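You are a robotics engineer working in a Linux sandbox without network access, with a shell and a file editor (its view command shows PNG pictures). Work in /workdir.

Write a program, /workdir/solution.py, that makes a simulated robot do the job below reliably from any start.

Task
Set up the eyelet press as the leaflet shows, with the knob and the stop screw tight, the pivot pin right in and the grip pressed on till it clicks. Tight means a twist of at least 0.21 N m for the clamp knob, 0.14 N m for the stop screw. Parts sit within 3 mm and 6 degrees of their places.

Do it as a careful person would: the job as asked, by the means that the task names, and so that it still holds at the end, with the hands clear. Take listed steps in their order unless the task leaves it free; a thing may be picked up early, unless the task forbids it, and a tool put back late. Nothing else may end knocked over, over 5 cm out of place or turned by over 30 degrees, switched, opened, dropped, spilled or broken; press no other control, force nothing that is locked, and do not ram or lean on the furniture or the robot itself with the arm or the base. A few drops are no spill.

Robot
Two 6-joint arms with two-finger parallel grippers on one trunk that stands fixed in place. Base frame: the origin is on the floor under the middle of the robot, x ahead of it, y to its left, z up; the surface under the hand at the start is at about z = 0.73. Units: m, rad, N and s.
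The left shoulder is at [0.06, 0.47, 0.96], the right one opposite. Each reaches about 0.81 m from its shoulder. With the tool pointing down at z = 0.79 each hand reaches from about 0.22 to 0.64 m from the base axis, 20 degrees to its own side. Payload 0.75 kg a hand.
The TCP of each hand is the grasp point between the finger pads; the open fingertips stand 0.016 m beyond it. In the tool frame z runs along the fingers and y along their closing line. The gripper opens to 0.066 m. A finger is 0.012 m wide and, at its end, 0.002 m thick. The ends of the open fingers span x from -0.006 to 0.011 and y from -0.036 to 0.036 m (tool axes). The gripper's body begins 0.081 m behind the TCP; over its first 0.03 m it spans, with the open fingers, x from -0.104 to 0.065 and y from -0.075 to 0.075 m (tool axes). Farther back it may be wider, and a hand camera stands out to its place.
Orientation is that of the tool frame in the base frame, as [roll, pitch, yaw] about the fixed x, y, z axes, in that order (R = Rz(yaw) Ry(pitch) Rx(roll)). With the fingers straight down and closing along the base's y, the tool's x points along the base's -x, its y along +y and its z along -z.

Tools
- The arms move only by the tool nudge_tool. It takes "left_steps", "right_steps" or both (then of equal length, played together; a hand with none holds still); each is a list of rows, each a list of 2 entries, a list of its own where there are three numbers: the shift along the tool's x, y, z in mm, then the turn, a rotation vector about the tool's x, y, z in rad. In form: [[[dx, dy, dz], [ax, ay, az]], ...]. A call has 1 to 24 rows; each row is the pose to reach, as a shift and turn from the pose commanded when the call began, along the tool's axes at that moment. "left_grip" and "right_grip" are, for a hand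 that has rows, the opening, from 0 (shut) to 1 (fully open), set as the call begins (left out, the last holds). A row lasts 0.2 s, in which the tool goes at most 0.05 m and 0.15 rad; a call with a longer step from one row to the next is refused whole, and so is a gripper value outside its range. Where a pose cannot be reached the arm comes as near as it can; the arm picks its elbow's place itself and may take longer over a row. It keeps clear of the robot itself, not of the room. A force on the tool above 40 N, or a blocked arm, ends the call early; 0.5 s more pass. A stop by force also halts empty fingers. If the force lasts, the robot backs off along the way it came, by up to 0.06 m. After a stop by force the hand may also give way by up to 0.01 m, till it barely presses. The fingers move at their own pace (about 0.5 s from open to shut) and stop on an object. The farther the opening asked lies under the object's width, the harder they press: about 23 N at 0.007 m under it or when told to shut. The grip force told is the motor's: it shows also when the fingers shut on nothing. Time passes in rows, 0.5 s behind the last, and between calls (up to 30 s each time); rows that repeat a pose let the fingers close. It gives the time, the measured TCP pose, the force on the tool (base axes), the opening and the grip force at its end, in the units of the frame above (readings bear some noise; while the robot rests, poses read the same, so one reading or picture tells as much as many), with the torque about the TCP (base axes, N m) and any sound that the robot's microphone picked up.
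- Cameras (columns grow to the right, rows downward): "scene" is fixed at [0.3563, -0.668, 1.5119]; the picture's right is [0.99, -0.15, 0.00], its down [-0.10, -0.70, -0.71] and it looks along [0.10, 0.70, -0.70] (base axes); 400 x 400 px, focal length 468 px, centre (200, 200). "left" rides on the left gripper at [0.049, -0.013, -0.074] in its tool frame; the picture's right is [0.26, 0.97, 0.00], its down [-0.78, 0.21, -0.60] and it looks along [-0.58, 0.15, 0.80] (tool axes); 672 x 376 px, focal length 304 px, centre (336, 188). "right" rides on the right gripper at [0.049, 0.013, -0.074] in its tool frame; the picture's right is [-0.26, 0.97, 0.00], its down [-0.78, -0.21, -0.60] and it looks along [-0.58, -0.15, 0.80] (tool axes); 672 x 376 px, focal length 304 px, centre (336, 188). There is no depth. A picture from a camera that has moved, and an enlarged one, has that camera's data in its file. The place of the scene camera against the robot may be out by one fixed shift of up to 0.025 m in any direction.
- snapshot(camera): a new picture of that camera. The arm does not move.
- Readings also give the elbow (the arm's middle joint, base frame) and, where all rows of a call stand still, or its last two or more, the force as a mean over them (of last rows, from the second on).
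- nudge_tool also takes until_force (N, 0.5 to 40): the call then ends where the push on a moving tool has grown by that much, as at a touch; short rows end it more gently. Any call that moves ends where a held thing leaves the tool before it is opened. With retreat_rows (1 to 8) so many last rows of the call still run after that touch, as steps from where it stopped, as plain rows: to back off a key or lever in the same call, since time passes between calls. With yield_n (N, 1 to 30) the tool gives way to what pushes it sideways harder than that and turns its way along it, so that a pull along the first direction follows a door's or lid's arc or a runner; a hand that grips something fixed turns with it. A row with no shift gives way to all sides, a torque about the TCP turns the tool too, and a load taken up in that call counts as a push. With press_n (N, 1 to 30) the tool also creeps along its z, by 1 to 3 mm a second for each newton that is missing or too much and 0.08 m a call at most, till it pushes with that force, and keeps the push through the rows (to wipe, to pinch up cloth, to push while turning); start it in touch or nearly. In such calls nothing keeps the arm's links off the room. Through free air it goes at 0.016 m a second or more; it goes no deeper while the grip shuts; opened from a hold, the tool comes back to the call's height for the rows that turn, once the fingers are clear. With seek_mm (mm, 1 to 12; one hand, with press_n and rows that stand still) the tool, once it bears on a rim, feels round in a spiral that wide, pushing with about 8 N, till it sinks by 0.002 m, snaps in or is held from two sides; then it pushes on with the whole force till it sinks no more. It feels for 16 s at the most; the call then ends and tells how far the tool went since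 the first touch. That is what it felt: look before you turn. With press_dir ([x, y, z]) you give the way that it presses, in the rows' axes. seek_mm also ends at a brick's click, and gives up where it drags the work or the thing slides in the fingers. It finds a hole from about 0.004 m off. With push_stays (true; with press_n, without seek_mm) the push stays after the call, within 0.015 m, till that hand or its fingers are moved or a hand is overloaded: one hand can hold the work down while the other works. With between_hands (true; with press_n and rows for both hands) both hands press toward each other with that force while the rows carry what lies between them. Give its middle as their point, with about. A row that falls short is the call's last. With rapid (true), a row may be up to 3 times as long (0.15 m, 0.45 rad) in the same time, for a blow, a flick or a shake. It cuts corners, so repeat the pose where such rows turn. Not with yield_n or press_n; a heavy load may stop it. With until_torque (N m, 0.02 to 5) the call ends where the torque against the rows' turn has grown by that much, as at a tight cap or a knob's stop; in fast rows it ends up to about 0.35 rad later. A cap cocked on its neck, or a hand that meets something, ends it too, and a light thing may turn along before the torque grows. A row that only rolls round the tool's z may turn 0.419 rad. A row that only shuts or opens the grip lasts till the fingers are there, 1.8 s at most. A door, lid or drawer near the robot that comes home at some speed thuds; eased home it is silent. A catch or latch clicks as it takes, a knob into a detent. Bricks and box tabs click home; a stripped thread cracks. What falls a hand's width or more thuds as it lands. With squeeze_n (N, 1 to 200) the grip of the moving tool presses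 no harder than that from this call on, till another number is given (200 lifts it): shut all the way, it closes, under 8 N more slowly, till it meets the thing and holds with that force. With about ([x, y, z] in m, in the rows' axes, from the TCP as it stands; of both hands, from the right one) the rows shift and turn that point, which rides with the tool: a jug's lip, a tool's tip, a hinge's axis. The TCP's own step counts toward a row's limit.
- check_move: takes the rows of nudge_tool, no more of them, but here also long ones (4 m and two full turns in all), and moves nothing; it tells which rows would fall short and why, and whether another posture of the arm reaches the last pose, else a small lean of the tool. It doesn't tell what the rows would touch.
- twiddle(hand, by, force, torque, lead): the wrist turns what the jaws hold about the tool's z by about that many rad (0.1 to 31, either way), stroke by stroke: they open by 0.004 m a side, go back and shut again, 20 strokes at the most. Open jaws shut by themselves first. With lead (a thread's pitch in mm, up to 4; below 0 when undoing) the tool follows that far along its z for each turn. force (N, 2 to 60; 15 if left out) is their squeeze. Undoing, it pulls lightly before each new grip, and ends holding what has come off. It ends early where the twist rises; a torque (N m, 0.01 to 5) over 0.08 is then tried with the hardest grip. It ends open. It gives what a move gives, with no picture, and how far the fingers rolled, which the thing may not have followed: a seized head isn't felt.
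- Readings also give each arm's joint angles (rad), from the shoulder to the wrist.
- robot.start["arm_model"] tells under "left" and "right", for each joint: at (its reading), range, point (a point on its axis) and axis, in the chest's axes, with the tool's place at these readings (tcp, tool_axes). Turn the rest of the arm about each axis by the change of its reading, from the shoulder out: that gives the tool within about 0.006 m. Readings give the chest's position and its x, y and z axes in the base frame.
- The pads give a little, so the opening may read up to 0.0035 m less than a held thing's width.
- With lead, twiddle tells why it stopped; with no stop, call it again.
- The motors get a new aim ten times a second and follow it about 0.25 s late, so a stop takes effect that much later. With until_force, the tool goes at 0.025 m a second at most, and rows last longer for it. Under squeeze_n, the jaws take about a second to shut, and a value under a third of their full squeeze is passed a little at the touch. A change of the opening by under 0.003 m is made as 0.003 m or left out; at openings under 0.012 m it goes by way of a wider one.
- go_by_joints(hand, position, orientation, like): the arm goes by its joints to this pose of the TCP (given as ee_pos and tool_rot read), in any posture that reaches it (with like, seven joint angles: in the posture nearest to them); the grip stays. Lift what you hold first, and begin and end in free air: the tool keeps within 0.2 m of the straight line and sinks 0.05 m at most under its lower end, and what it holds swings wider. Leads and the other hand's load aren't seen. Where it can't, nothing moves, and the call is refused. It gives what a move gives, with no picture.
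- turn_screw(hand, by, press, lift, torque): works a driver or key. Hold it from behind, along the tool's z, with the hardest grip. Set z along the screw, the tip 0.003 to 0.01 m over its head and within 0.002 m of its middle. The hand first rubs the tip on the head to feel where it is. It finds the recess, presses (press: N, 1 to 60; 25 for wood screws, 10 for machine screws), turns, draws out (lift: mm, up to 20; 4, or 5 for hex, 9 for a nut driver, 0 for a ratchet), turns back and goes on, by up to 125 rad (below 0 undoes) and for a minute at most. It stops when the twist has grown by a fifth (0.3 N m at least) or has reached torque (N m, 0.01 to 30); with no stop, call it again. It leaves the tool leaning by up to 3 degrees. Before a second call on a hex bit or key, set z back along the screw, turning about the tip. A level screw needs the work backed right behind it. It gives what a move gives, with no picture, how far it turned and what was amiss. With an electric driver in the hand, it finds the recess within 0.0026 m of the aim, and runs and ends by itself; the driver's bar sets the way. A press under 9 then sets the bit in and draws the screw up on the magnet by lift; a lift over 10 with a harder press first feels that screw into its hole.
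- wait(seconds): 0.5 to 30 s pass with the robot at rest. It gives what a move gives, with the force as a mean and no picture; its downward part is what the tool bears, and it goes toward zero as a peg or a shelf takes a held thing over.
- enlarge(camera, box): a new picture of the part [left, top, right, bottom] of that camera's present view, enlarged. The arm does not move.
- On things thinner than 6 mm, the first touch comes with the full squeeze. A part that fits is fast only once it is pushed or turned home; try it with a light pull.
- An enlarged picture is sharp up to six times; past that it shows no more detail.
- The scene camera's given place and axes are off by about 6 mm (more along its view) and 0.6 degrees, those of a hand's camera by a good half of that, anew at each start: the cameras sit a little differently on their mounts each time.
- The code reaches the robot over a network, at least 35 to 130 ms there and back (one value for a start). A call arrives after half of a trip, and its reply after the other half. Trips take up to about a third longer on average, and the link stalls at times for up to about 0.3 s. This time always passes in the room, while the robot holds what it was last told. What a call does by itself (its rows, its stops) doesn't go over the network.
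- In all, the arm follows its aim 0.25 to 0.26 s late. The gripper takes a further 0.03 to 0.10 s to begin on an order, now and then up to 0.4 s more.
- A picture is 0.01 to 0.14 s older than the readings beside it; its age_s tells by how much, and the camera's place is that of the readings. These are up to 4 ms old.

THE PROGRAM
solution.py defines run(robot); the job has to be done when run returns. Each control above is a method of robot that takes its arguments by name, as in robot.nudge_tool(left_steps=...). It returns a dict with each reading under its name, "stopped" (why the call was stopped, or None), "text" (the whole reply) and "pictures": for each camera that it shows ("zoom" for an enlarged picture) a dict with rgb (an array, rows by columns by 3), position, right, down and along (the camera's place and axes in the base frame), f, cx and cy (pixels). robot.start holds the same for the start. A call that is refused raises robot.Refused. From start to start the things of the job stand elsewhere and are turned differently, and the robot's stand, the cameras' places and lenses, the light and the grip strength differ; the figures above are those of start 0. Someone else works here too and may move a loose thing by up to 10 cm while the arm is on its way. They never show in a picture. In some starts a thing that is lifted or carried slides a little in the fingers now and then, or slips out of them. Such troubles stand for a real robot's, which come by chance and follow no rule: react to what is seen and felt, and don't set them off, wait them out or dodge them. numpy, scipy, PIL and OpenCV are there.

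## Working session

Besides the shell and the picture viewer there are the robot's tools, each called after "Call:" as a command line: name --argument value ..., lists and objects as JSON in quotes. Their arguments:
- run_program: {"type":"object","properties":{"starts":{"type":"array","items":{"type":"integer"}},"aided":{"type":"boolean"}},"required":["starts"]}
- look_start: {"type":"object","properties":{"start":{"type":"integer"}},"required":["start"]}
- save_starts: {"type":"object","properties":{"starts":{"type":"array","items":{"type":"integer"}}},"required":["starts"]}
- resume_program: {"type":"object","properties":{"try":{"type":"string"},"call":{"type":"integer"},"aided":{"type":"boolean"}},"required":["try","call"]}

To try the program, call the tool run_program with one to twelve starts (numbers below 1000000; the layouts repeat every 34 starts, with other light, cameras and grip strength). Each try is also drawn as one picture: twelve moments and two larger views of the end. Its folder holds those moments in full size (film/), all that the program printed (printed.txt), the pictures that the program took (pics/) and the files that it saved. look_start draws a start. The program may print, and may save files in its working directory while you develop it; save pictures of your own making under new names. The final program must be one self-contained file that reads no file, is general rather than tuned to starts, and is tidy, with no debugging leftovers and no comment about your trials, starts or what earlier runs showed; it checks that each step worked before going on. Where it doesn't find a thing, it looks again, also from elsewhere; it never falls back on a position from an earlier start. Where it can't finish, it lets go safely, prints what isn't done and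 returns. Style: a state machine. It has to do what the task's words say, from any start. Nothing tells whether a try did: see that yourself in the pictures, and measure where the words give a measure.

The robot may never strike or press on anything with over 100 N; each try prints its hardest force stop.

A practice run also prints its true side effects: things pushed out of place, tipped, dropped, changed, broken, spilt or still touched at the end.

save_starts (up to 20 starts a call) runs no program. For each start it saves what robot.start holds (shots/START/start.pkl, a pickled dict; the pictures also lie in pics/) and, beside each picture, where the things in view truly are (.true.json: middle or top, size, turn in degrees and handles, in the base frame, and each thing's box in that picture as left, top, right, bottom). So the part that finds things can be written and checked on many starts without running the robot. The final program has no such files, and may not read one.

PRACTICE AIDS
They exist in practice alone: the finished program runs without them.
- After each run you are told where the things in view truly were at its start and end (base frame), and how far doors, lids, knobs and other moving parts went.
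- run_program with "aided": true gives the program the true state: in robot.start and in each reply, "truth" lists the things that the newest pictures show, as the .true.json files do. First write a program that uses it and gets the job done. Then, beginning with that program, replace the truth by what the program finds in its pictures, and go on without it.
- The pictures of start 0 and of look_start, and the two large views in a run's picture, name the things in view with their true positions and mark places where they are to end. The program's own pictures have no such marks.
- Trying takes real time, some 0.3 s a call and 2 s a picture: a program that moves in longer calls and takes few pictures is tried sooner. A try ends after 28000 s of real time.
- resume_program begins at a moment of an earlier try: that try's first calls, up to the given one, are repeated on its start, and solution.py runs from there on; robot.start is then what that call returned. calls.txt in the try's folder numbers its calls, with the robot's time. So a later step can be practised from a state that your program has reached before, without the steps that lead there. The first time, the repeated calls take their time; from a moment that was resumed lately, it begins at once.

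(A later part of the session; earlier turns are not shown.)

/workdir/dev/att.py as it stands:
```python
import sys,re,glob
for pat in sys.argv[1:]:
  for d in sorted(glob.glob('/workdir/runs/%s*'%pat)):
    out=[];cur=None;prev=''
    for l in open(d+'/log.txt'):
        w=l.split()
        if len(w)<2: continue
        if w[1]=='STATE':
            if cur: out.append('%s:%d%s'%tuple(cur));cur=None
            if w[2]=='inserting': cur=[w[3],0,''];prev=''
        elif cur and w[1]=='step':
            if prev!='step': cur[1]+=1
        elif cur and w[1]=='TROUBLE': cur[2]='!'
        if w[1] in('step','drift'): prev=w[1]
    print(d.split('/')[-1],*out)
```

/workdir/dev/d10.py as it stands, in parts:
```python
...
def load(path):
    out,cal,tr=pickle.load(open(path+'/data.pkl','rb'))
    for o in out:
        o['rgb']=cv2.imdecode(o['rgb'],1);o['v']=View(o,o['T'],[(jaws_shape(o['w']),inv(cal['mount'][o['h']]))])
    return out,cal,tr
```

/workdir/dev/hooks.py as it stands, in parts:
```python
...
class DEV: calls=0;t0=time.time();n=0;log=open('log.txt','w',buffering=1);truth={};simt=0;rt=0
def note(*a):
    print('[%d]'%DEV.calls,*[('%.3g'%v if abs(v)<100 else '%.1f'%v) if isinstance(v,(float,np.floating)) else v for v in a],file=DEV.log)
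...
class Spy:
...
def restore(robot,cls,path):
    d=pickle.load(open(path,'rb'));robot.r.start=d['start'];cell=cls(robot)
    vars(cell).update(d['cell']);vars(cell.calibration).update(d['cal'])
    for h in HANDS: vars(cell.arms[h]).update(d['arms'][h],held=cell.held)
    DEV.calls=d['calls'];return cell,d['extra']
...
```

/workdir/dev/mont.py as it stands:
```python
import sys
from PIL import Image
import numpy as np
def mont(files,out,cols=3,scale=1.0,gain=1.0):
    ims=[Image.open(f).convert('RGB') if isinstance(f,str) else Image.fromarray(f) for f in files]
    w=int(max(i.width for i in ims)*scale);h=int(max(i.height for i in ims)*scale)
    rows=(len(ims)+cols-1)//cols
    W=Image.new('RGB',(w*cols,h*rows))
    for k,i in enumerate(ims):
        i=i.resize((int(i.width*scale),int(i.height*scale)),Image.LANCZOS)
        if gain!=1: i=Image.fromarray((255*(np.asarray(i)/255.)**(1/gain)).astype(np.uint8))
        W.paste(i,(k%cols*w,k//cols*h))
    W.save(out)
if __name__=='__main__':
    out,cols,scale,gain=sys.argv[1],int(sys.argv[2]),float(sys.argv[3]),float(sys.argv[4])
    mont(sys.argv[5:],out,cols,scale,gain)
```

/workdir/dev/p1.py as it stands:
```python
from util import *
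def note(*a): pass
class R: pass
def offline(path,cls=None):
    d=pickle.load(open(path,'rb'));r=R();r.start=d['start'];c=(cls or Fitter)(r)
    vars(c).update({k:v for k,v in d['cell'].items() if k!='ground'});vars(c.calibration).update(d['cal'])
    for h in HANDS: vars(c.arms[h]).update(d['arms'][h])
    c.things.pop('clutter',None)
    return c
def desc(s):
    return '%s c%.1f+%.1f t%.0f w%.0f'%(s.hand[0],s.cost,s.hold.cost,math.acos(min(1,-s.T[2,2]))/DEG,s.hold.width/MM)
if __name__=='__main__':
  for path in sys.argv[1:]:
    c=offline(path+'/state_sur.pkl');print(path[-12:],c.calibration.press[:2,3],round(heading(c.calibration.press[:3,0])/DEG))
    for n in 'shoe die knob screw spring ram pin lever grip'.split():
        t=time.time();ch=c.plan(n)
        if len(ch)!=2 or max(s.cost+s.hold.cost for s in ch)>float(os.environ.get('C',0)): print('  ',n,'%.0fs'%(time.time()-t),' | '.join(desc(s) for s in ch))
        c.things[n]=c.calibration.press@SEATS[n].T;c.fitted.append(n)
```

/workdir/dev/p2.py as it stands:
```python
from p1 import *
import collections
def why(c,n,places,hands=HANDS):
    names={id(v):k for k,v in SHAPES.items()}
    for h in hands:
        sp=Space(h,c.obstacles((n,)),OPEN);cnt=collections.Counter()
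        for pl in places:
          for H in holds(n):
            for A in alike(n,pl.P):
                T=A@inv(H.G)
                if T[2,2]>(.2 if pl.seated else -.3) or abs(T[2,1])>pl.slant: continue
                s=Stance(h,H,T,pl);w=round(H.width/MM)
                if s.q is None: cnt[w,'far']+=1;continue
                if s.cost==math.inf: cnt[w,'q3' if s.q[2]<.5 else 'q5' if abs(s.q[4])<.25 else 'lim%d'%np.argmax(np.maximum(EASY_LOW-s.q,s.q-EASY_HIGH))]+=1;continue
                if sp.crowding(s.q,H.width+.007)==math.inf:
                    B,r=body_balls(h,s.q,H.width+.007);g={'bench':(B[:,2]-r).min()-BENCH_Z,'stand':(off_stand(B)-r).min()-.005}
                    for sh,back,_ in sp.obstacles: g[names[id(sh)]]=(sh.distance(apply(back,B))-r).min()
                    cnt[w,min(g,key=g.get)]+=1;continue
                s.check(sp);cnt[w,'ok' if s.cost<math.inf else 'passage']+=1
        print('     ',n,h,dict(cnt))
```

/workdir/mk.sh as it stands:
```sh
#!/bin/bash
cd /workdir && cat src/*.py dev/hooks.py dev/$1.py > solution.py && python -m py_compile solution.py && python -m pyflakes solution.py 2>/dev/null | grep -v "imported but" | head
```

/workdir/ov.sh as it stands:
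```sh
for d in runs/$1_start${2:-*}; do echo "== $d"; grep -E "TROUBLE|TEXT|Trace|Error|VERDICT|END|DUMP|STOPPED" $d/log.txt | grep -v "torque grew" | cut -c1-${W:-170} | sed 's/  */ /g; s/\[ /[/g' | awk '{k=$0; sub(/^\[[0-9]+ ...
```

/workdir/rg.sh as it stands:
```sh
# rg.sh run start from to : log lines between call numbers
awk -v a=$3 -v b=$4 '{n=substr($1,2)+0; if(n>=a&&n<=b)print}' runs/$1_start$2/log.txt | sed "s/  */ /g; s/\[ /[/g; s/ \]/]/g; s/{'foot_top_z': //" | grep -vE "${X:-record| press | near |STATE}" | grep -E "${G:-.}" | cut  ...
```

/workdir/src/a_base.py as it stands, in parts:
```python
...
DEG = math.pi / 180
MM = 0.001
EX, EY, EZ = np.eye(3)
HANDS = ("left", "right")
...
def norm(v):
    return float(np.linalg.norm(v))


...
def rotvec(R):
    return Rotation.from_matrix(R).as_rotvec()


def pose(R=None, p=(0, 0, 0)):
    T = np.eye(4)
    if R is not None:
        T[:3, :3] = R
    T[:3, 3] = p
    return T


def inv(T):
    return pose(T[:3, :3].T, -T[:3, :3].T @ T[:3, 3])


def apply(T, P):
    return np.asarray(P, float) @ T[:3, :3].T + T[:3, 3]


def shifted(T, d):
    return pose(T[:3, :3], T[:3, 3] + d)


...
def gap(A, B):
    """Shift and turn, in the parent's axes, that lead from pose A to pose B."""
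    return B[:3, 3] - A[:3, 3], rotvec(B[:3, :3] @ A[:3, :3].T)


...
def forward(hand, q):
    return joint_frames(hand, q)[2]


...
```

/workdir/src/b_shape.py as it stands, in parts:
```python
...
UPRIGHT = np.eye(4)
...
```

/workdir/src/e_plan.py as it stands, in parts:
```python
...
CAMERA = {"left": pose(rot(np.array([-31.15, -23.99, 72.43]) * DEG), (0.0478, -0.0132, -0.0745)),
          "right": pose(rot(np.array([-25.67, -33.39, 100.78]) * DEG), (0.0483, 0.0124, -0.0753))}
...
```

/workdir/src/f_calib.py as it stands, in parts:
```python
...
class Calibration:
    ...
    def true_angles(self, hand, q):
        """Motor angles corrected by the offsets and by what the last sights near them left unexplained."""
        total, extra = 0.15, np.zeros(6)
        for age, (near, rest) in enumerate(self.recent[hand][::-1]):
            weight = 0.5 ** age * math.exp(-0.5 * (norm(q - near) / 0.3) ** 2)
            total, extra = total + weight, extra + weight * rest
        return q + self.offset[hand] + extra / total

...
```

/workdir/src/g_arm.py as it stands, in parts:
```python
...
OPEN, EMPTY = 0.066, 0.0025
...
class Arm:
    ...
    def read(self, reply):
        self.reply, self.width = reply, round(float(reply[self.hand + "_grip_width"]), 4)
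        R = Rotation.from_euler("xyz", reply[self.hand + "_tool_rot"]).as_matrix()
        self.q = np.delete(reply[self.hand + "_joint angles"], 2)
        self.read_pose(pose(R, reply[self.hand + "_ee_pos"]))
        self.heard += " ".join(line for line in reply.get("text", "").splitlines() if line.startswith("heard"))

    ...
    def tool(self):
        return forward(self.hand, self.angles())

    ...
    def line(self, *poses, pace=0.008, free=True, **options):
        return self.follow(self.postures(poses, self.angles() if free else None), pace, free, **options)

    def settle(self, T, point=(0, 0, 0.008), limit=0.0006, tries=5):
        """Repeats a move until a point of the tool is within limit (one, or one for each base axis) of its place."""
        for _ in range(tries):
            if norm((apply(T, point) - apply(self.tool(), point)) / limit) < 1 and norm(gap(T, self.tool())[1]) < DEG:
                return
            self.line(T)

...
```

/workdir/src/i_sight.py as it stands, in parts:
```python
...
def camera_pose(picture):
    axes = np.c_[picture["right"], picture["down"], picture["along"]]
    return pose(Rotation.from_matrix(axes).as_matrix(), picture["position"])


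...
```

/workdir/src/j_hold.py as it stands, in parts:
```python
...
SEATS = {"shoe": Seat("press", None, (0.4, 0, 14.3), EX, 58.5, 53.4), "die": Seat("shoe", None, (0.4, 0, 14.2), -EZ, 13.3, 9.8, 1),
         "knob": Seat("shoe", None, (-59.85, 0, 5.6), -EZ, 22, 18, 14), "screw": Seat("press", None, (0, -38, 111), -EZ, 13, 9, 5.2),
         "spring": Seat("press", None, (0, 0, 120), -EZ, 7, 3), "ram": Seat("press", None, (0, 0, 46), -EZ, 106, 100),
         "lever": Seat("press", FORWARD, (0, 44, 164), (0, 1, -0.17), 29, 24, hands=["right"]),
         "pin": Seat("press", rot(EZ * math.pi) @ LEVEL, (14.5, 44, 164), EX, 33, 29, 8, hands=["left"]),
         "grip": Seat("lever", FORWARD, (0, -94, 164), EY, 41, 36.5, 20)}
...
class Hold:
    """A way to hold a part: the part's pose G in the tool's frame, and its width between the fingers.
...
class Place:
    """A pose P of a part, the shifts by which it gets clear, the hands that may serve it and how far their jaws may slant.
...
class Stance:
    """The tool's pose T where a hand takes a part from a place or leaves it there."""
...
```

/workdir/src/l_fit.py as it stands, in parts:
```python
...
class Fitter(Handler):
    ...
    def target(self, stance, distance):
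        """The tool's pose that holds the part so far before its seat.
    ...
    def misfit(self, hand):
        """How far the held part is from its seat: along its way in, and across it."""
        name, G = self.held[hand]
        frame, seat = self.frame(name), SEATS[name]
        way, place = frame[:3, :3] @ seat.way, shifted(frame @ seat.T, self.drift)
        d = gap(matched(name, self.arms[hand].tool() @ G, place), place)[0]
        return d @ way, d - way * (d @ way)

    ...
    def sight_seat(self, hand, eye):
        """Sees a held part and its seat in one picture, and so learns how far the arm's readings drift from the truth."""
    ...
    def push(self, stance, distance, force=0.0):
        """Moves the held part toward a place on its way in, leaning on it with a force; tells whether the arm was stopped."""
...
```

```bash
cd /workdir; python dev/att.py 039; W=130 bash ov.sh 039 | grep -v "DUMP\|VERDICT\|heard: snap"
```

```text
039_start12 shoe:1 die:3 knob:1 screw:0! screw:4 spring:1 ram:2 lever:1 pin:1 grip:1
039_start14 shoe:1 die:0! die:1 knob:2 screw:2 spring:1 ram:1 lever:1 pin:1 grip:1
039_start15 shoe:3 die:1 knob:1
039_start16 shoe:1 die:10! die:10! die:10! die:10! die:10! die:10! die:0! die:10! die:0! die:10! die:10!
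039_start18 shoe:1 die:4 knob:1 screw:2 spring:1 ram:2 lever:2 pin:1 grip:1
039_start19 shoe:1 die:1 knob:1 screw:1 spring:1 ram:1 lever:1 pin:1 grip:1
039_start5 shoe:1 die:1 knob:1 die:0! die:1 screw:1 spring:1 ram:1 lever:2 pin:1
039_start7 shoe:1 die:3 knob:1 screw:1 spring:2
== runs/039_start12
[347] STOPPED nudge_tool stopped in row 10 (right hand): the held thing left the tool; the commanded pose is now the measured one
[347] TEXT ['heard: thud']
[348] TROUBLE the right arm was stopped: stopped in row 10 (right hand): the held thing left the tool; the commanded pose is now t
[781] END t 2010.7 {'shoe': 0.5, 'die': 0.5, 'knob': 0.25, 'screw': 1.75, 'spring': 0.5, 'ram': 0.25, 'lever': 0.75, 'grip': 0.25}
== runs/039_start14
[136] TROUBLE the die is not where it was 
[157] STOPPED nudge_tool stopped in row 9 (left hand): the held thing left the tool; the commanded pose is now the measured one
[158] TROUBLE the left arm was stopped: stopped in row 9 (left hand): the held thing left the tool; the commanded pose is now the 
[753] END t 1943.0 {'shoe': 0.5, 'die': 2.75, 'knob': 0.25, 'screw': 0.25, 'spring': 0.5, 'ram': 0.5, 'lever': 0.75, 'grip': 0.25}
== runs/039_start15
[218] TROUBLE the knob is not in its seat 
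[253] TROUBLE there is no way to handle the knob 
   (x13)
[255] END t 631.1 {'shoe': 0.25, 'die': 0.25, 'knob': 14.25}
== runs/039_start16
[228] TROUBLE the die does not go in 
   (x6)
[865] STOPPED nudge_tool stopped in row 17 (right hand): the force on the tool passed its limit at 54 N (the readings are from aft
[866] TROUBLE the right arm was stopped: stopped in row 17 (right hand): the force on the tool passed its limit at 54 N (the readi
[980] TROUBLE the die does not go in 
[1008] TROUBLE the die is not made out in the fingers 
[1129] TROUBLE the die does not go in 
   (x2)
[1276] END t 2203.2 {'shoe': 0.5, 'die': 14.25}
== runs/039_start18
[310] STOPPED nudge_tool stopped in row 20 (left hand): the force on the tool passed its limit at 40 N (the readings are from afte
[313] STOPPED nudge_tool stopped in row 17 (left hand): the force on the tool passed its limit at 40 N (the readings are from afte
[714] END t 1835.6 {'shoe': 0.25, 'die': 0.5, 'knob': 0.25, 'screw': 0.25, 'spring': 0.25, 'ram': 0.25, 'lever': 0.5, 'grip': 0.25
== runs/039_start19
[711] END t 1889.8 {'shoe': 0.5, 'die': 0.25, 'knob': 0.5, 'screw': 0.25, 'spring': 0.25, 'ram': 0.25, 'lever': 0.75, 'grip': 0.25
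== runs/039_start5
[357] TROUBLE the die is not in its seat 
[396] TROUBLE there is no way to handle the die 
   (x2)
[429] STOPPED nudge_tool stopped in row 4 (right hand): the held thing left the tool; the commanded pose is now the measured one
[430] TROUBLE the right arm was stopped: stopped in row 4 (right hand): the held thing left the tool; the commanded pose is now th
[495] STOPPED nudge_tool stopped in row 6 (left hand): the held thing left the tool; the commanded pose is now the measured one
[496] TROUBLE the screw has slipped out 
[511] STOPPED nudge_tool stopped in row 11 (left hand): the held thing left the tool; the commanded pose is now the measured one
[512] TROUBLE the screw has slipped out 
[939] TROUBLE there is no way to press on the pin 
   (x15)
[999] STOPPED nudge_tool stopped in row 12 (right hand): the force on the tool passed its limit at 40 N (the readings are from aft
[1000] END t 2664.9 {'shoe': 0.75, 'die': 5.25, 'knob': 0.25, 'screw': 3.0, 'spring': 0.5, 'ram': 0.5, 'lever': 1.0, 'pin': 15}
== runs/039_start7
[94] STOPPED nudge_tool stopped in row 6 (right hand): the held thing left the tool; the commanded pose is now the measured one
[95] TROUBLE the shoe has slipped out 
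[397] STOPPED nudge_tool stopped in row 10 (right hand): the held thing left the tool; the commanded pose is now the measured one
[398] TROUBLE the screw has slipped out 
[601] STOPPED nudge_tool stopped in row 6 (left hand): the held thing left the tool; the commanded pose is now the measured one
[602] TROUBLE the ram has slipped out 
[953] TROUBLE there is no way to handle the ram 
   (x2)
[958] TROUBLE the ram is not where it was 
[1066] TROUBLE the ram was not found 
[1081] TROUBLE the ram is not in its seat 
[1170] TROUBLE the ram was not found 
[1172] END t 3301.8 {'shoe': 1.5, 'die': 0.25, 'knob': 0.5, 'screw': 2.0, 'spring': 0.25, 'ram': 14.75}
```

```bash
cd /workdir && cat > st.sh <<'E'
# st.sh run start from to : compact insertion steps
X=zzz G="step|drift" W=60 bash rg.sh $1 $2 $3 $4 | sed 's/step //; s/^\[[0-9]*\] //; s/ off .*//; s/ -\?0\.\]/]/' | awk '{printf "%s%s", (($1=="drift"&&p!="drift")?"\n":" | "), $0; p=$1}' | cut -c1-${W:-200}; echo
E
G="PLAN|seated|TRUE|gripped|MOVED" bash rg.sh 039 16 100 350; X=zzz G="near|inspect" bash rg.sh 039 16 150 175; bash st.sh 039 16 140 330 | head -16
```

```text
[100] PLAN shoe l c5.6+0.0 t30
[128] seated shoe 0.85 634 [0.05 -0.08 -0.12] [0.01 0.04 -0.] 0.783
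[128] TRUE shoe [-32.4 1.62 19.53] yaw -83 tilt 0 
[128] PLAN die l c0.9+2.0 t55 | l c3.2+2.0 t55
[138] MOVED die by [1.89 -1.2 0.] tilt 0 0 since 137
[138] gripped die 20.5 33.4
[140] PLAN die l c4.6+0.0 t56
[237] seated shoe 0.839 631 [-0.71 -0.36 -0.13] [-0.01 -0.1 0.] 0.72
[237] TRUE shoe [-33.86 1.26 19.62] yaw -85 tilt 0 
[257] seated shoe 0.851 467 [0.42 -0.14 0.03] [0.05 0.04 -0.] 0.724
[257] TRUE shoe [-32.98 1. 19.65] yaw -84 tilt 0 
[267] PLAN die l c0.2+2.1 t1 | l c4.0+2.1 t60
[278] gripped die 20.5 33.3
[280] PLAN die l c2.7+0.0 t60
[155] inspect die 0.799 303 [-0.07 -0.04 -0.29] [-0.03 0.41 0.05] 20.5
[155] near left shoe 0.717 217 [-1.76 0.08 0.42] [0.87 0.51 0.28]
[155] near left die 0.765 334 [-0.01 -0.01 0.] [0.54 0.38 0.18]
[159] near right shoe 0.768 280 [-1.08 0.66 0.12] [0.29 1.31 0.34]
[159] near right die 0.728 136 [0.65 -0.53 -0.19] [0.35 2.03 0.5]
[164] inspect die 0.815 299 [-0.13 -0.04 0.18] [-0.03 0.42 0.05] 20.5
[164] near left shoe 0.733 224 [-1.36 0.15 0.32] [0.84 0.52 0.29]
[164] near left die 0.778 334 [-0.05 -0.04 0.03] [0.53 0.37 0.17]
[166] near right shoe 0.756 298 [-0.95 0.57 0.17] [0.27 1.22 0.31]
[166] near right die 0.782 133 [0.47 -0.3 -0.12] [0.34 1.94 0.46]
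[173] inspect die 0.821 298 [-0.03 -0.02 -0.01] [-0.05 -0.15 0.08] 20.5
[173] near left shoe 0.714 224 [-1.28 0.14 0.39] [0.86 0.54 0.28]
[173] near left die 0.784 329 [-0.08 -0.05 0.02] [0.53 0.38 0.17]
[175] near right shoe 0.761 287 [-0.94 0.63 0.19] [0.28 1.28 0.33]
[175] near right die 0.786 137 [0.51 -0.48 -0.22] [0.36 1.92 0.46]

drift [-0.61 0.36 0.28] | 5.3 0 9.93 [0.5 -1.75] | 5.3 4 9.84 [0.82 -1.9]
drift [-0.89 0.39 0.25] | drift [-1.86 0.13 0.53] | 5.3 0 9.44 [0.63 -0.76] | 5.3 4 9.67 [1.08 -2.33]
drift [-1.83 0.02 0.46] | drift [-1.7 0.06 0.48] | 5.3 0 9.75 [2.13 -2.88] | 5.3 4 9.67 [2.61 -3.1]
drift [-1.66 0.02 0.48] | drift [-1.73 0.05 0.61] | 5.3 0 9.48 [0.24 -1.84] | 5.3 4 9.39 [0.59 -2.14]
drift [-1.73 -0.09 0.41] | drift [-1.64 -0.06 0.4] | 5.3 0 9.9 [1.79 -1.86] | 5.3 4 9.54 [2.73 -2.5]
drift [-1.65 -0.14 0.46] | drift [-1.58 -0.11 0.54] | 5.3 0 9.21 [1.4 -3.71] | 5.3 4 9.02 [1.75 -3.87]
drift [-1.52 -0.17 0.61] | drift [-1.26 -0.13 0.63] | 5.3 0 8.88 [0.78 -2.65] | 5.3 4 8.8 [1.29 -3.29]
drift [-1.36 0.04 0.62] | drift [-1.18 0.05 0.58] | 5.3 0 9.46 [0.19 -1.35] | 5.3 4 9.37 [0.4 -1.54]
drift [-1.04 -0.1 0.43] | drift [-1.33 -0.09 0.47] | 5.3 0 9.32 [0.72 -1.12] | 5.3 4 9.24 [1.06 -1.2]
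drift [-1.06 0.09 0.48] | drift [-1.07 0.08 0.4] | 5.3 0 8.94 [-0.47 -0.38] | 5.3 4 8.95 [-0.46 -0.42]
drift [-0.48 0.28 -0.07] | 5.3 0 9.71 [0.07 -1.2] | 5.3 4 9.63 [0.32 -1.37]
drift [-0.55 0.26 0.02] | drift [-0.45 0.36 0.08] | 5.3 0 9.48 [1.3 -1.1] | 5.3 4 9.41 [1.59 -1.35]
drift [-0.54 0.48 -0.1] | drift [-0.7 0.42 -0.01] | 5.3 0 9.97 [0.41 -1.41] | 5.3 4 9.91 [0.74 -1.52]
drift [-0.68 0.3 0.01] | drift [-0.77 0.27 0.09] | 5.3 0 9.62 [-0.34 -0.57] | 5.3 4 9.54 [0.17 -0.82]
drift [-0.81 0.29 -0.03] | drift [-0.78 0.29 0.01] | 5.3 0 9.97 [-0.39 -0.22] | 5.3 4 9.76 [1.03 -1.88]
```

```bash
cd /workdir && rm -f pics/m*.png; d=runs/039_start16/dbg; python dev/mont.py pics/m1.png 2 1 1 $d/0164*near* $d/0166*near*; sed -n '/^def die_shape/,/^$/p' src/c_models.py; grep -h "gripped die" runs/03[89]*/log.txt | awk '{printf "%s/%s ", $4,$5}'
```

```text
def die_shape():
    stem, r, neck, top = V(6.14), 11.0, V(9.32), V(20.82)
    return turned_shape([(stem - 1, 0), (stem, 1), (stem, neck)], [(r, neck), (r, V(18.61)), (V(9.01), top)],
                        [(V(4.46), top), (V(3.17), V(23.17))]).done()

20.5/22.3 20.5/22.7 20.5/22.7 20.5/22.6 20.4/33.4 20.4/30.2 20.4/29.8 20.4/30.9 20.4/25.5 20.2/32 20.5/31.6 20.5/32.1 20.5/31.6 20.3/31.2 20.3/32.5 20.6/32.5 20.5/27.7 20.5/33.4 20.5/33.3 20.5/33.2 20.5/33.2 20.5/33.2 20.5/33.4 20.5/32.8 20.5/33.2 20.5/33.3 20.5/32.8 20.5/33.4 20.5/33.3 20.5/33.2 20.7/32 20.7/31.5 20.5/33.4 20.7/23.2 21.3/23 20.7/23 20.4/22.8 20.7/22.8 20.5/32.8 
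```

View /workdir/pics/m1.png

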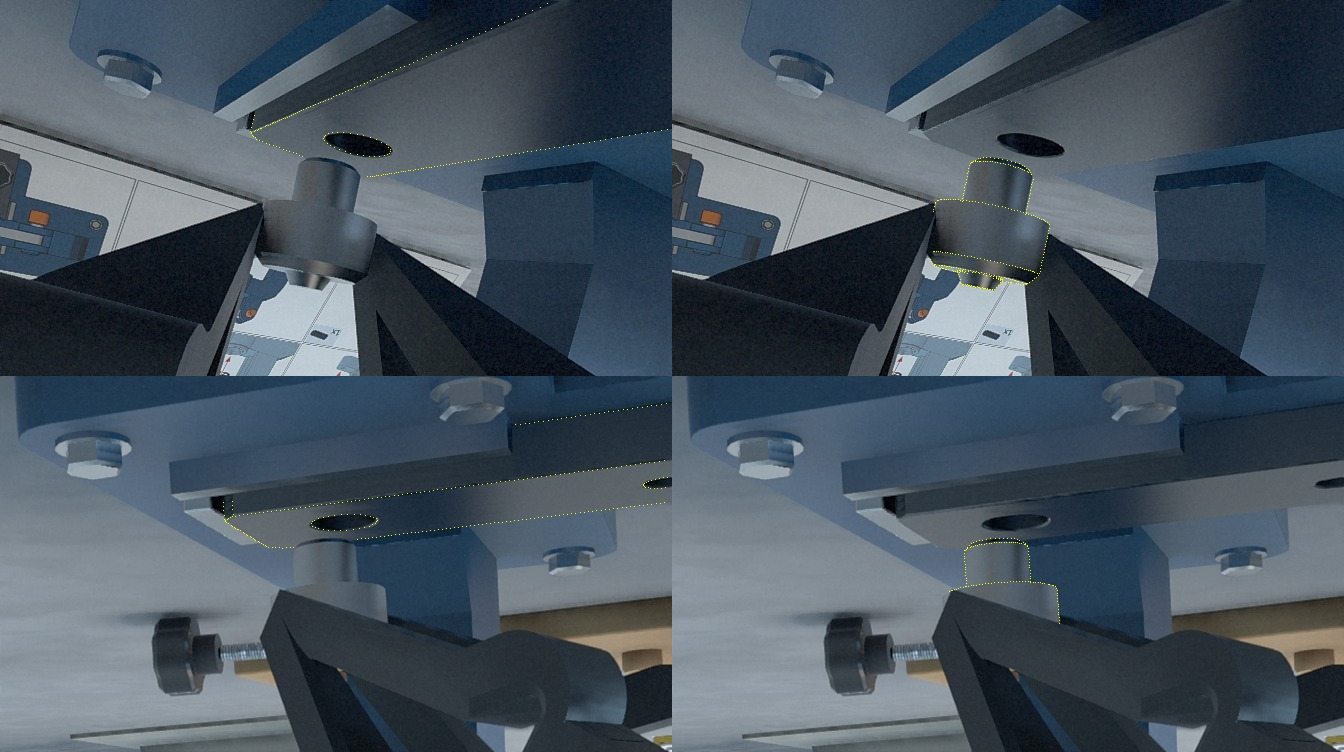

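```bash
cd /workdir && cat > dev/mv.py <<'E'
from p2 import *
run,a,b=sys.argv[1],int(sys.argv[2]),int(sys.argv[3])
c=offline('runs/%s/state_end.pkl'%run,Job);M=pickle.load(open('runs/%s/moves.pkl'%run,'rb'));P=c.calibration.press
I=lambda v:' '.join('%3d'%round(x) for x in v)
for m in M:
    if a<=m['n']<=b and m['held']:
        h=m['hand'];tip=lambda q:apply(inv(P),(forward(h,c.calibration.true_angles(h,q))@m['held'][1])[:3,3])/MM
        print(m['n'],'F' if m['free'] else 'c','err %5.1f %5.1f %5.1f'%tuple(tip(m['q'])-tip(m['aim'])),'| want',I((m['aim']-m['q0'])/MM),'| got',I((m['q']-m['q0'])/MM),'| q-c',I((m['q']-m['c'])/MM))
        q=m['q']
print(q)
E
python dev/mv.py 039_start16 143 195
```

```text
144 F err   0.4  -1.0  -1.4 | want 776 -115 304 -2167 -52 4358 | got 775 -111 300 -2164 -55 4363 | q-c   2   7  10   9   1   4
147 F err  -1.5   0.2   1.5 | want   4  -8   7   4   6  -3 | got   7 -12  12   3   9   0 | q-c   0  47   3   3  -6   4
149 F err  -0.5   0.7   0.8 | want   5   4  -5   3   4   2 | got   5   1  -2   4   6   4 | q-c  -2   2  16   2  -6   2
150 F err   0.3  -1.3  -0.4 | want   0   3  -3  -2  -2  -2 | got   0   8 -11   0   1   0 | q-c  -1   8   7   5  -1   4
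151 F err  -0.4  -1.1  -0.5 | want   0  -5   8  -2  -3  -2 | got   0  -4   6   0  -6  -4 | q-c   1  49  -4   7  -1   0
152 c err   1.0  -2.4   4.6 | want  -1  19  -4  -7  -3  14 | got   0   8   0 -14  -8  17 | q-c   0  -5  13   2   0  -3
153 c err   1.3  -2.5   4.5 | want   0  11  -4   7   4  -3 | got   0   1  -1  -2   1   1 | q-c   0 -17   8 -11   6  -2
154 c err  -0.3  -0.6  -2.0 | want   0  -8   3   2   3  -6 | got   0  -4   1   2  -1  -3 | q-c   0  53  -4   8   1  -1
160 F err   0.4   0.3  -0.0 | want  11  -4   1  11  21  -5 | got  10  -3   0  12  23  -2 | q-c  -3  50  -4   1  -5   5
161 c err   1.1  -1.4   4.1 | want   1  18  -5  -5  -8  10 | got   2  13  -6 -12  -2  17 | q-c  -1   1   8  -1  10   2
162 c err   1.6  -3.0   4.4 | want  -1   5   1   7  -6  -7 | got   0   1  -6   1  -1  -6 | q-c  -1 -11  -2 -11  14  -4
163 c err  -0.5  -2.2   0.8 | want   0  -9   3   2   3  -6 | got   3  -8   0  -2   4  -1 | q-c   1  51   6   4  -6   4
167 F err  -1.0   1.5  -0.7 | want   6  -3   9  10   9  -5 | got   7  -5  18   8   7   1 | q-c  -1  47   6  -1  -9   7
168 F err  -0.7  -0.6   0.5 | want  -1   3  -9   2   2  -5 | got   0   0  -8   4   1  -2 | q-c   2  14  14   2  -9   6
169 F err   0.5   0.4  -0.1 | want  -1   3  -1  -2   2  -3 | got  -3   1   0  -1  -1   1 | q-c   2   3  15   4 -10   7
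170 c err   2.6  -3.5   4.4 | want   2  21  -8  -6  -3   9 | got   0  18 -19  -9   0   6 | q-c   1   0   2   6   6  -7
171 c err   3.1  -3.8   4.4 | want   2   3  12   3  -3   3 | got   0   1   0  -3   0  10 | q-c   1 -12  -2  -8  12   3
172 c err   0.8  -0.9  -0.4 | want   0  -9   3   2   3  -6 | got   1  -1  -7   0  10  -4 | q-c   5  55   4   7  -1  -2
176 F err   0.0   0.2  -0.0 | want   8 -15  22  15  -3 -13 | got   9 -13  19  16   2  -9 | q-c  -2  49  -1   2   2   8
177 c err   0.7  -2.5   4.2 | want   0  18  -3  -6 -10   9 | got   1  13  -8  -9  -6   3 | q-c   0  -1   8   4   9  -9
178 c err   1.1  -2.8   4.1 | want  -2   5   5   3  -5   6 | got   0   1  -1  -1   0   9 | q-c  -1 -14   3  -9  14   0
179 c err  -0.3  -0.9   1.6 | want   0 -10   3   2   3  -6 | got   2 -11   2   1   6  -7 | q-c   0  47  12   7  -4   0
183 F err  -0.9  -0.5   0.1 | want   4  -2   6  11   2  -7 | got   7   0   5  11   6  -6 | q-c   1  49  -1   1  -4   5
184 F err   0.1   1.2   0.2 | want  -3  -1   2   0  -3  -1 | got  -4  -3   5   2  -3   0 | q-c   4  46   3   3   0   4
185 F err   0.4  -0.4  -0.6 | want   1   2  -3  -2   0   0 | got  -1   0   1  -3  -9   4 | q-c   0  19  13   3  -9   8
186 c err   2.3  -2.5   4.6 | want   2  22 -10  -4   3   9 | got  -1  14 -14  -7   1   4 | q-c  -2  -5  12   6   1  -8
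187 c err   3.2  -3.1   4.2 | want   3   8   4   3   2   6 | got   0   4  -2  -8   1   7 | q-c  -1 -15   6 -13   8  -1
188 c err   0.2  -2.1  -0.7 | want   0  -9   3   2   3  -6 | got   1  -4  -5   3   2  -7 | q-c   5  52   7  10  -1   1
192 F err  -1.2   2.0  -1.7 | want  20   8   7 -13  41  19 | got  21  10  13 -13  43  25 | q-c   0   4   9   9  -7   3
193 F err   0.5  -3.2   2.1 | want  -2  -1  -6   0  -1  -6 | got   0  -1 -16  -1   2  -5 | q-c   4  23   8   8  -2   5
194 F err  -0.1  -0.1  -0.9 | want  -2  -1  10   1  -3  -1 | got  -1   1  10  -1  -4  -3 | q-c   5  37   1   6   1   2
195 c err   1.9  -4.4   3.9 | want  -1  17  -7  -3  -5  15 | got  -1  16 -20  -4  -2   7 | q-c   5   3  -1   7   6 -10
[ 1.14  0.9   1.49 -1.08  1.22  2.23]
```

```bash
cd /workdir && cat > dev/t13.py <<'E'
def setup(robot,run,call):
    robot=Spy(robot);now=robot.start
    c,_=restore(robot,Job,'/workdir/runs/%s/state_end.pkl'%run);DEV.cell=c;DEV.calls=call
    M=[m for m in pickle.load(open('/workdir/runs/%s/moves.pkl'%run,'rb')) if m['n']<=call]
    c.held.clear();c.way_out={};c.steadying=None
    for h,a in c.arms.items():
        a.read(now);m=[m for m in M if m['hand']==h][-1]
        a.command,a.aim,a.way,a.lag=m['c'],m['aim'],m['way'],m['lag']
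        if m['held']: c.held[h]=m['held']
        a.opening=a.told=0 if m['held'] else OPEN
    return c
def run(robot):
    c=setup(robot,'039_start16',160);h='left';a=c.arms[h];seat=SEATS['die'];R=c.calibration.press[:3,:3]
    st=Stance(h,Hold(c.held[h][1],.022,planned=False),a.tool(),Place(UPRIGHT,[],seated=True))
    def sight():
        c.drift,c.drift_doubt=np.zeros(3),np.eye(3)*.003**2
        c.sight_seat(h,h);c.sight_seat(h,'right')
        al,ac=c.misfit(h);return np.r_[(-ac@R)[:2],al]/MM
    sight()
    for k in range(10):
        a.settle(c.target(st,seat.entry),c.held[h][1][:3,3],.0009,3)
        p0=sight();c.push(st,.0075);al,ac=c.misfit(h);p1=sight()
        note('X',np.round(p0,1),'read',np.round(np.r_[(-ac@R)[:2],al]/MM,1),'seen',np.round(p1,1),np.round(np.array(a.reply[h+'_ft_force'])@R))
        if p1[2]>8 and norm(p1[:2])<.8:
            for F in (4,8,12):
                c.push(st,.0075,F);note('X   F',F,np.round(sight(),1),np.round(np.array(a.reply[h+'_ft_force'])@R))
        a.line(shifted(a.tool(),EZ*(seat.entry-c.misfit(h)[0])),free=False,pace=.006)
E
./mk.sh t13
```

```text
(no output)
```

Call:
resume_program --try "039_start16" --call 160 --aided true

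```text
start 16: the program ran to its end; ended at 438 s after 97 calls; force stops 0; side effects: ep die is still touched; picture: runs/040_start16/film.png
truly, at the start (base frame, m): die shoe middle [0.262, 0.138, 0.735], turned -110.0 degrees; eyelet die middle [0.489, 0.12, 0.742], turned 151.0 degrees; return spring middle [0.279, 0.376, 0.74], turned 98.0 degrees; press ram middle [0.449, 0.462, 0.797], turned -81.0 degrees; press lever middle [0.509, -0.101, 0.762], turned 160.0 degrees; pivot pin middle [0.424, -0.067, 0.755], turned -75.0 degrees; clamp knob middle [0.484, 0.314, 0.744], turned 178.0 degrees; stop screw middle [0.366, 0.413, 0.753], turned -170.0 degrees; lever grip middle [0.454, -0.167, 0.759], turned -75.0 degrees; lever rest middle [0.472, -0.116, 0.742], turned -75.0 degrees
truly, at the end (base frame, m): die shoe middle [0.371, 0.103, 0.749], turned -85.0 degrees; eyelet die middle [0.409, 0.11, 0.769], turned -72.0 degrees; return spring middle [0.279, 0.376, 0.74], turned 98.0 degrees; press ram middle [0.449, 0.462, 0.797], turned -81.0 degrees; press lever middle [0.509, -0.101, 0.762], turned 160.0 degrees; pivot pin middle [0.424, -0.067, 0.755], turned -75.0 degrees; clamp knob middle [0.484, 0.314, 0.744], turned 178.0 degrees; stop screw middle [0.366, 0.413, 0.753], turned -170.0 degrees; lever grip middle [0.454, -0.167, 0.759], turned -75.0 degrees; lever rest middle [0.472, -0.116, 0.742], turned -75.0 degrees; eyelet press leaflet middle [0.705, 0.18, 0.863], turned -88.0 degrees; tooling rack middle [0.392, 0.424, 0.752], turned -81.0 degrees; board cover middle [0.422, -0.475, 0.743], turned 6.0 degrees
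```

```bash
cd /workdir && d=$(ls -d runs/040*); echo $d; grep " X " $d/log.txt | sed 's/  */ /g'; tail -3 $d/printed.txt
```

```text
runs/040_start16
[170] X [-1.2 1.1 13.5] read [ 0.3 -0.6 10.1] seen [ 2.9 0.7 10.3] [-5. 10. 9.]
[181] X [ 2.1 2.5 12.6] read [ 0. -0.7 10.4] seen [ 2.7 0.8 10.3] [-2. 7. 6.]
[191] X [ 2.1 1.8 13.5] read [-0.6 0.8 10.3] seen [ 1.9 2.5 10.2] [-4. 10. 5.]
[200] X [ 2.8 2.5 12.8] read [ 0. -0.2 10.5] seen [ 4.1 1.8 10.1] [-2. 6. 6.]
[209] X [ 1.2 1.8 13.8] read [ 0.6 0.9 10.3] seen [6.2 4.3 9.9] [-5. 8. 8.]
[220] X [ 2.9 2.9 14.3] read [-0.2 0.1 9.9] seen [1.5 1.4 9.9] [-4. 11. 7.]
[229] X [ 2.2 2. 13. ] read [-0.1 -0.8 9.9] seen [2.4 0.3 9.9] [-3. 10. 6.]
[238] X [ 2.1 2.3 13.7] read [ 0.4 -1.7 9.6] seen [ 1.1 -2. 10.2] [-4. 11. 7.]
[247] X [ 2.9 2. 12.5] read [ 0.9 -0.8 10.2] seen [ 3.8 0.3 10.2] [-5. 11. 8.]
[256] X [ 6. 3.3 12.4] read [0.1 0.3 9.7] seen [2.9 2.1 9.8] [-2. 12. 6.]
```

```bash
cd /workdir && X=zzz G="near|inspect|drift|step" W=110 bash rg.sh 040 16 160 182; tail -22 runs/040_start16/log.txt | sed 's/  */ /g' | cut -c1-110 | grep -v "press right"
```

```text
[161] inspect die 0.827 296 [0.31 -0.19 -0.6] [-0.04 0.15 0.06] 20.5
[161] near left shoe 0.77 224 [-2.59 -0.97 0.03] [0.5 0.35 0.21]
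[161] near left die 0.8 332 [-0.1 -0.06 0.02] [0.52 0.38 0.17]
[161] drift [-2.31 -0.82 -0.04] off [1.66 2.27 0.]
[163] near right shoe 0.639 309 [1.06 -0.61 0.09] [0.51 2.05 0.51]
[163] near right die 0.795 138 [0.18 -0.13 -0.19] [0.33 2. 0.47]
[163] drift [0.56 0.42 -0.11] off [-1.07 1.2 0.]
[164] inspect die 0.828 300 [0.09 0.05 -0.07] [0. -0.12 -0.01] 20.5
[164] near left shoe 0.772 229 [-2.5 -0.77 0.04] [0.5 0.35 0.21]
[164] near left die 0.797 326 [0.02 -0. 0.01] [0.53 0.38 0.17]
[164] drift [-2.34 -0.67 -0.02] off [1.73 2.32 0.]
[166] near right shoe 0.647 313 [1.06 -0.76 0.19] [0.49 1.99 0.49]
[166] near right die 0.798 137 [0.23 -0.29 -0.1] [0.33 1.97 0.46]
[166] drift [0.62 0.6 -0.14] off [-1.21 1.08 0.]
[167] step 7.5 0 10.1 [0.43 -0.9 -0.]
[168] inspect die 0.83 284 [-0. -0.02 0.01] [0. 0.09 -0.] 20.5
[168] near left shoe 0.751 210 [-2.11 -0.71 0.06] [0.89 0.51 0.27]
[168] near left die 0.795 313 [-0.05 -0.02 0.01] [0.55 0.39 0.17]
[168] drift [-1.79 -0.56 -0.02] off [5.81 1.82 0.]
[170] near right shoe 0.648 277 [1.27 -0.3 0.08] [0.67 2.67 0.66]
[170] near right die 0.75 119 [0. -0.49 -0.13] [0.36 2.04 0.49]
[170] drift [1.08 0.61 -0.09] off [2.93 0.65 0.]
[175] inspect die 0.825 304 [-0.04 0.01 0.11] [0.03 0.05 -0.04] 20.5
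[175] near left shoe 0.765 214 [-2.46 -0.81 0.15] [0.84 0.47 0.27]
[175] near left die 0.783 331 [-0.08 -0.04 0.02] [0.53 0.38 0.17]
[175] drift [-2.09 -0.64 0.05] off [5.02 3.61 0.]
[177] near right shoe 0.637 296 [1.22 -0.22 0.12] [0.61 2.48 0.61]
[177] near right die 0.789 139 [0.25 -0.09 -0.18] [0.35 2.02 0.48]
[177] drift [0.81 0.5 -0.05] off [2.1 2.46 0.]
[178] step 7.5 0 10.4 [0.04 -0.65 -0.]
[179] inspect die 0.813 305 [0.02 -0.04 -0.03] [-0.02 -0.1 0.02] 20.5
[179] near left shoe 0.744 211 [-2.27 -0.68 0.22] [0.91 0.52 0.27]
[179] near left die 0.773 332 [-0.05 -0.01 0.01] [0.54 0.39 0.17]
[179] drift [-1.92 -0.53 0.13] off [5.58 2.01 0.]
[181] near right shoe 0.672 281 [1.27 -0.27 0.1] [0.61 2.47 0.61]
[181] near right die 0.768 123 [0.18 -0.44 -0.3] [0.35 1.95 0.48]
[181] drift [0.93 0.62 0.08] off [2.71 0.84 0.]
[247] near right shoe 0.664 280 [ 1.68 -0.23 0.15] [0.6 2.45 0.6 ]
[247] near right die 0.773 121 [-0.15 -0.47 -0.73] [0.36 1.95 0.48]
[247] drift [1.83 1.27 0.44] off [3.82 0.32 0. ]
[247] X [ 2.9 2. 12.5] read [ 0.9 -0.8 10.2] seen [ 3.8 0.3 10.2] [-5. 11. 8.]
[250] inspect die 0.83 305 [-0.01 0.04 0.1 ] [ 0.02 0.28 -0.02] 20.5
[250] near left shoe 0.756 215 [-1.83 -0.14 0.76] [0.81 0.46 0.27]
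[250] near left die 0.798 326 [-0.04 -0.03 0.01] [0.53 0.38 0.17]
[250] drift [-1.58 -0.02 0.69] off [6.09 3.33 0. ]
[252] near right shoe 0.67 287 [-1.27 0.2 0.06] [0.5 2.29 0.57]
[252] near right die 0.783 143 [ 0.01 -0.17 -0.78] [0.36 2.01 0.47]
[252] drift [-1.43 0.07 0.84] off [6.01 3.32 0. ]
[253] step 7.5 0 9.69 [0.13 0.37 0. ]
[254] inspect die 0.807 301 [-0.04 0.01 0.01] [ 0.01 -0.33 -0.02] 20.5
[254] near left shoe 0.761 222 [-1.42 -0.05 0.48] [0.5 0.37 0.2 ]
[254] near left die 0.766 325 [-0.14 -0.07 0.02] [0.54 0.39 0.17]
[254] drift [-1.2 0.07 0.44] off [2.8 2.03 0. ]
[256] near right shoe 0.688 284 [-1.3 0.26 -0.02] [0.44 2.01 0.5 ]
[256] near right die 0.769 123 [-0.27 -0.41 -0.6 ] [0.34 1.99 0.48]
[256] drift [-1.2 0.11 0.64] off [2.94 2.13 0. ]
[256] X [ 6. 3.3 12.4] read [0.1 0.3 9.7] seen [2.9 2.1 9.8] [-2. 12. 6.]
```

```bash
cd /workdir && cat > dev/p18.py <<'E'
from p2 import *
import glob
for p in sorted(glob.glob('runs/03[89]*/state_end.pkl')):
    s=pickle.load(open(p,'rb'))['start'];o=[]
    for h in HANDS:
        T=pose(Rotation.from_euler('xyz',s[h+'_tool_rot']).as_matrix(),s[h+'_ee_pos'])
        X=inv(T)@camera_pose(s['pictures'][h])@inv(CAMERA[h]);o+=[np.round(X[:3,3]/MM,1),np.round(rotvec(X[:3,:3])/DEG,2)]
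    print(p[5:16],*o)
E
python dev/p18.py; sed -n '/^def joint_frames/,$p' src/a_base.py
```

```text
038_start0/ [-0.2  0.   0. ] [ 0.07 -0.06 -0.05] [-0.   0.1 -0. ] [0.06 0.06 0.  ]
038_start1/ [ 0.1  0.  -0.3] [ 0.02 -0.03  0.04] [-0.2  0.   0.1] [-0.01 -0.03  0.12]
038_start10 [-0.3 -0.1 -0. ] [-0.04 -0.05  0.09] [-0.  -0.1  0.2] [-0.09 -0.09 -0.04]
038_start13 [-0.  -0.2  0.1] [ 0.09 -0.04 -0.  ] [-0.1  0.  -0. ] [ 0.06 -0.01  0.01]
038_start2/ [-0.1 -0.2  0.1] [ 0.04 -0.05  0.  ] [ 0.  -0.1 -0.2] [ 0.03 -0.01  0.05]
038_start3/ [ 0.1  0.1 -0.1] [0.15 0.   0.  ] [ 0.2 -0.1 -0.3] [0.09 0.03 0.06]
038_start4/ [-0.1  0.1  0. ] [-0.07  0.05 -0.04] [0.1 0.2 0.2] [-0.03  0.03 -0.07]
038_start5/ [ 0.  -0.2 -0.3] [-0.05 -0.04 -0.  ] [-0.4  0.1 -0. ] [-0.03 -0.08 -0.03]
039_start12 [ 0.1 -0.2  0.1] [-0.    0.06  0.09] [ 0.1 -0.3  0. ] [-0.01  0.04  0.09]
039_start14 [-0.  -0.1 -0.1] [ 0.07 -0.07  0.02] [ 0. -0. -0.] [ 0.14 -0.01  0.05]
039_start15 [0.1 0.  0.2] [ 0.  0. -0.] [-0.1  0.   0. ] [0.02 0.08 0.  ]
039_start16 [-2.1  0.6  2.8] [0.02 0.1  0.1 ] [-0.  -0.2  0.1] [ 0.03  0.02 -0.  ]
039_start18 [0.  0.1 0.2] [-0.02  0.04 -0.04] [ 0.1 -0.1  0.2] [ 0.   -0.06 -0.08]
039_start19 [-0.1  0.1  0.1] [ 0.   -0.06  0.01] [-0.1  0.2 -0.3] [-0.03  0.04  0.  ]
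039_start5/ [ 0.  -0.2 -0.3] [-0.05 -0.04 -0.  ] [-0.4  0.1 -0. ] [-0.03 -0.08 -0.03]
039_start7/ [-0.   0.1  0.1] [-0.04  0.12 -0.04] [0.1 0.1 0.4] [-0.02  0.06 -0.07]
def joint_frames(hand, q):
    """Points and axes of the six joints, and the tool's pose."""
    R, p = np.eye(3), SHOULDER[hand].copy()
    points, axes = np.empty((6, 3)), np.empty((6, 3))
    for j in range(6):
        local = EY if j in (1, 2, 4) else EZ * SIDE[hand]
        points[j], axes[j] = p, R @ local
        R = R @ rot(local * q[j])
        p = p + R @ LINKS[j]
    return points, axes, pose(R, p)


def forward(hand, q):
    return joint_frames(hand, q)[2]


def inverse(hand, T, like=None):
    """Joint angles (elbow up) for a tool pose, or None when it is beyond the arm's length."""
    w = T[:3, 3] - (LINKS[4, 2] + LINKS[5, 2]) * T[:3, 2] - SHOULDER[hand]
    upper, fore = norm(LINKS[1]), LINKS[2, 2] + LINKS[3, 2]
    kink = math.atan2(LINKS[1, 0], LINKS[1, 2])
    c = (w @ w - upper ** 2 - fore ** 2) / (2 * upper * fore)
    if abs(c) >= 1:
        return None
    bend = math.acos(c)
    a = heading(w)
    lean = math.atan2(math.hypot(w[0], w[1]), w[2]) - math.atan2(fore * math.sin(bend), upper + fore * c)
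    q2, q3 = lean - kink, bend + kink
    W = (rot(EZ * a) @ rot(EY * (q2 + q3))).T @ T[:3, :3]
    q5 = math.acos(min(1, max(-1, W[2, 2])))
    q4, q6 = math.atan2(W[1, 2], W[0, 2]), math.atan2(W[2, 1], -W[2, 0])
    s = SIDE[hand]
    q = np.array([s * a, q2, q3, s * q4, q5, s * q6])
    if like is None:
        return q
    flipped = np.array([s * a, q2, q3, s * wrap(q4 + math.pi), -q5, s * wrap(q6 + math.pi)])
    return min(q, flipped, key=lambda v: norm(v - like))
```

Call:
save_starts --starts '[34,35,36,37,38,39,40,41,42,43,44,45,46,47,48,49,50,51,52,53]'

```text
shots/34: start.pkl, pics/000_scene.true.json, pics/000_right.true.json, pics/000_left.true.json
shots/35: start.pkl, pics/000_scene.true.json, pics/000_right.true.json, pics/000_left.true.json
shots/36: start.pkl, pics/000_scene.true.json, pics/000_right.true.json, pics/000_left.true.json
shots/37: start.pkl, pics/000_scene.true.json, pics/000_right.true.json, pics/000_left.true.json
shots/38: start.pkl, pics/000_scene.true.json, pics/000_right.true.json, pics/000_left.true.json
shots/39: start.pkl, pics/000_scene.true.json, pics/000_right.true.json, pics/000_left.true.json
shots/40: start.pkl, pics/000_scene.true.json, pics/000_right.true.json, pics/000_left.true.json
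shots/41: start.pkl, pics/000_scene.true.json, pics/000_right.true.json, pics/000_left.true.json
shots/42: start.pkl, pics/000_scene.true.json, pics/000_right.true.json, pics/000_left.true.json
shots/43: start.pkl, pics/000_scene.true.json, pics/000_right.true.json, pics/000_left.true.json
shots/44: start.pkl, pics/000_scene.true.json, pics/000_right.true.json, pics/000_left.true.json
shots/45: start.pkl, pics/000_scene.true.json, pics/000_right.true.json, pics/000_left.true.json
shots/46: start.pkl, pics/000_scene.true.json, pics/000_right.true.json, pics/000_left.true.json
shots/47: start.pkl, pics/000_scene.true.json, pics/000_right.true.json, pics/000_left.true.json
shots/48: start.pkl, pics/000_scene.true.json, pics/000_right.true.json, pics/000_left.true.json
shots/49: start.pkl, pics/000_scene.true.json, pics/000_right.true.json, pics/000_left.true.json
shots/50: start.pkl, pics/000_scene.true.json, pics/000_right.true.json, pics/000_left.true.json
shots/51: start.pkl, pics/000_scene.true.json, pics/000_right.true.json, pics/000_left.true.json
shots/52: start.pkl, pics/000_scene.true.json, pics/000_right.true.json, pics/000_left.true.json
shots/53: start.pkl, pics/000_scene.true.json, pics/000_right.true.json, pics/000_left.true.json
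```

```bash
cd /workdir && cat > dev/p18.py <<'E'
from p2 import *
import glob
for n in sorted(int(p.split('/')[1]) for p in glob.glob('shots/*/start.pkl')):
    s=pickle.load(open('shots/%d/start.pkl'%n,'rb'));o=[]
    for h in HANDS:
        T=pose(Rotation.from_euler('xyz',s[h+'_tool_rot']).as_matrix(),s[h+'_ee_pos'])
        X=inv(T)@camera_pose(s['pictures'][h]);d,w=gap(CAMERA[h],X)
        if norm(d)>.0005 or norm(w)>.25*DEG: print(n,h,np.round(d/MM,1),np.round(w/DEG,2))
print(sorted({round(pickle.load(open(p,'rb'))['pictures']['left']['f']) for p in glob.glob('shots/*/start.pkl')}))
E
python dev/p18.py; grep -h " mount " runs/039*/log.txt | awk 'NR%2==0' | sed 's/  */ /g' | cut -d' ' -f3- | tr '\n' ';'; cat src/f_calib.py | sed -n 1,40p
```

```text
9 left [ 0.6 -0.2  0.2] [-0.03  0.01 -0.05]
11 right [1.4 0.1 1.2] [-0.09 -0.1  -0.01]
16 left [-2.2  0.7  2.8] [0.02 0.1  0.1 ]
43 left [-1.6  0.3  2. ] [-0.02  0.11 -0.03]
45 left [ 0.4 -0.1  0.4] [-0.01 -0.05  0.02]
48 left [-0.2 -0.4 -0.3] [-0.08 -0.    0.02]
53 left [ 0.5 -0.4  0.3] [ 0.04 -0.01  0.09]
[304]
left 0.776 [-0.6 -3.87 -4.96];right 0.799 [-1.15 -1.66 -2.22];left 0.77 [-0.59 -0.87 1.99];right 0.806 [-3.15 0.31 4.08];left 0.758 [ 1.41 -3.66 -2.42];right 0.782 [-1.67 -0.15 8.05];left 0.786 [-4.88 2.54 6.51];right 0.796 [ 0.69 -0.1 -4.92];left 0.797 [-1.48 -2.04 1.15];right 0.775 [ 4.37 0.93 -9.25];left 0.777 [ 3.16 -1.29 1.97];right 0.737 [ 1.64 -1.15 -5.4 ];left 0.829 [ 2.93 -3.9 -4.76];right 0.801 [ 2.61 3.24 -1.92];left 0.816 [ 1.54 -1.84 -0.93];right 0.759 [-0.92 1.27 0.13];

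# ------------------------------------------------------------- calibration

def twists(points, axes, about):
    """How a point moves and turns with each joint, one column a joint."""
    return np.vstack([np.cross(axes, about - points).T, axes.T])


class Calibration:
    """Joint offsets, camera mounts and the press's pose, learnt from the hand cameras' sights of the press."""

    def __init__(self):
        self.offset = {h: np.zeros(6) for h in HANDS}
        self.mount = dict(CAMERA)
        self.mount_seen = {h: (CAMERA[h], spread(0.003, 0.006)) for h in HANDS}
        self.recent = {h: [] for h in HANDS}
        self.press = None
        self.sights = []

    def true_angles(self, hand, q):
        """Motor angles corrected by the offsets and by what the last sights near them left unexplained."""
        total, extra = 0.15, np.zeros(6)
        for age, (near, rest) in enumerate(self.recent[hand][::-1]):
            weight = 0.5 ** age * math.exp(-0.5 * (norm(q - near) / 0.3) ** 2)
            total, extra = total + weight, extra + weight * rest
        return q + self.offset[hand] + extra / total

    def motor_angles(self, hand, q):
        guess = q - self.offset[hand]
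        return guess + q - self.true_angles(hand, guess)

    def tool(self, hand, q):
        return forward(hand, self.true_angles(hand, q))

    def _mismatch(self, hand, q, seen, cover):
        points, axes, tool = joint_frames(hand, q + self.offset[hand])
        camera = tool @ self.mount[hand]
        T = camera @ seen
        by_joints = twists(points, axes, T[:3, 3])
```

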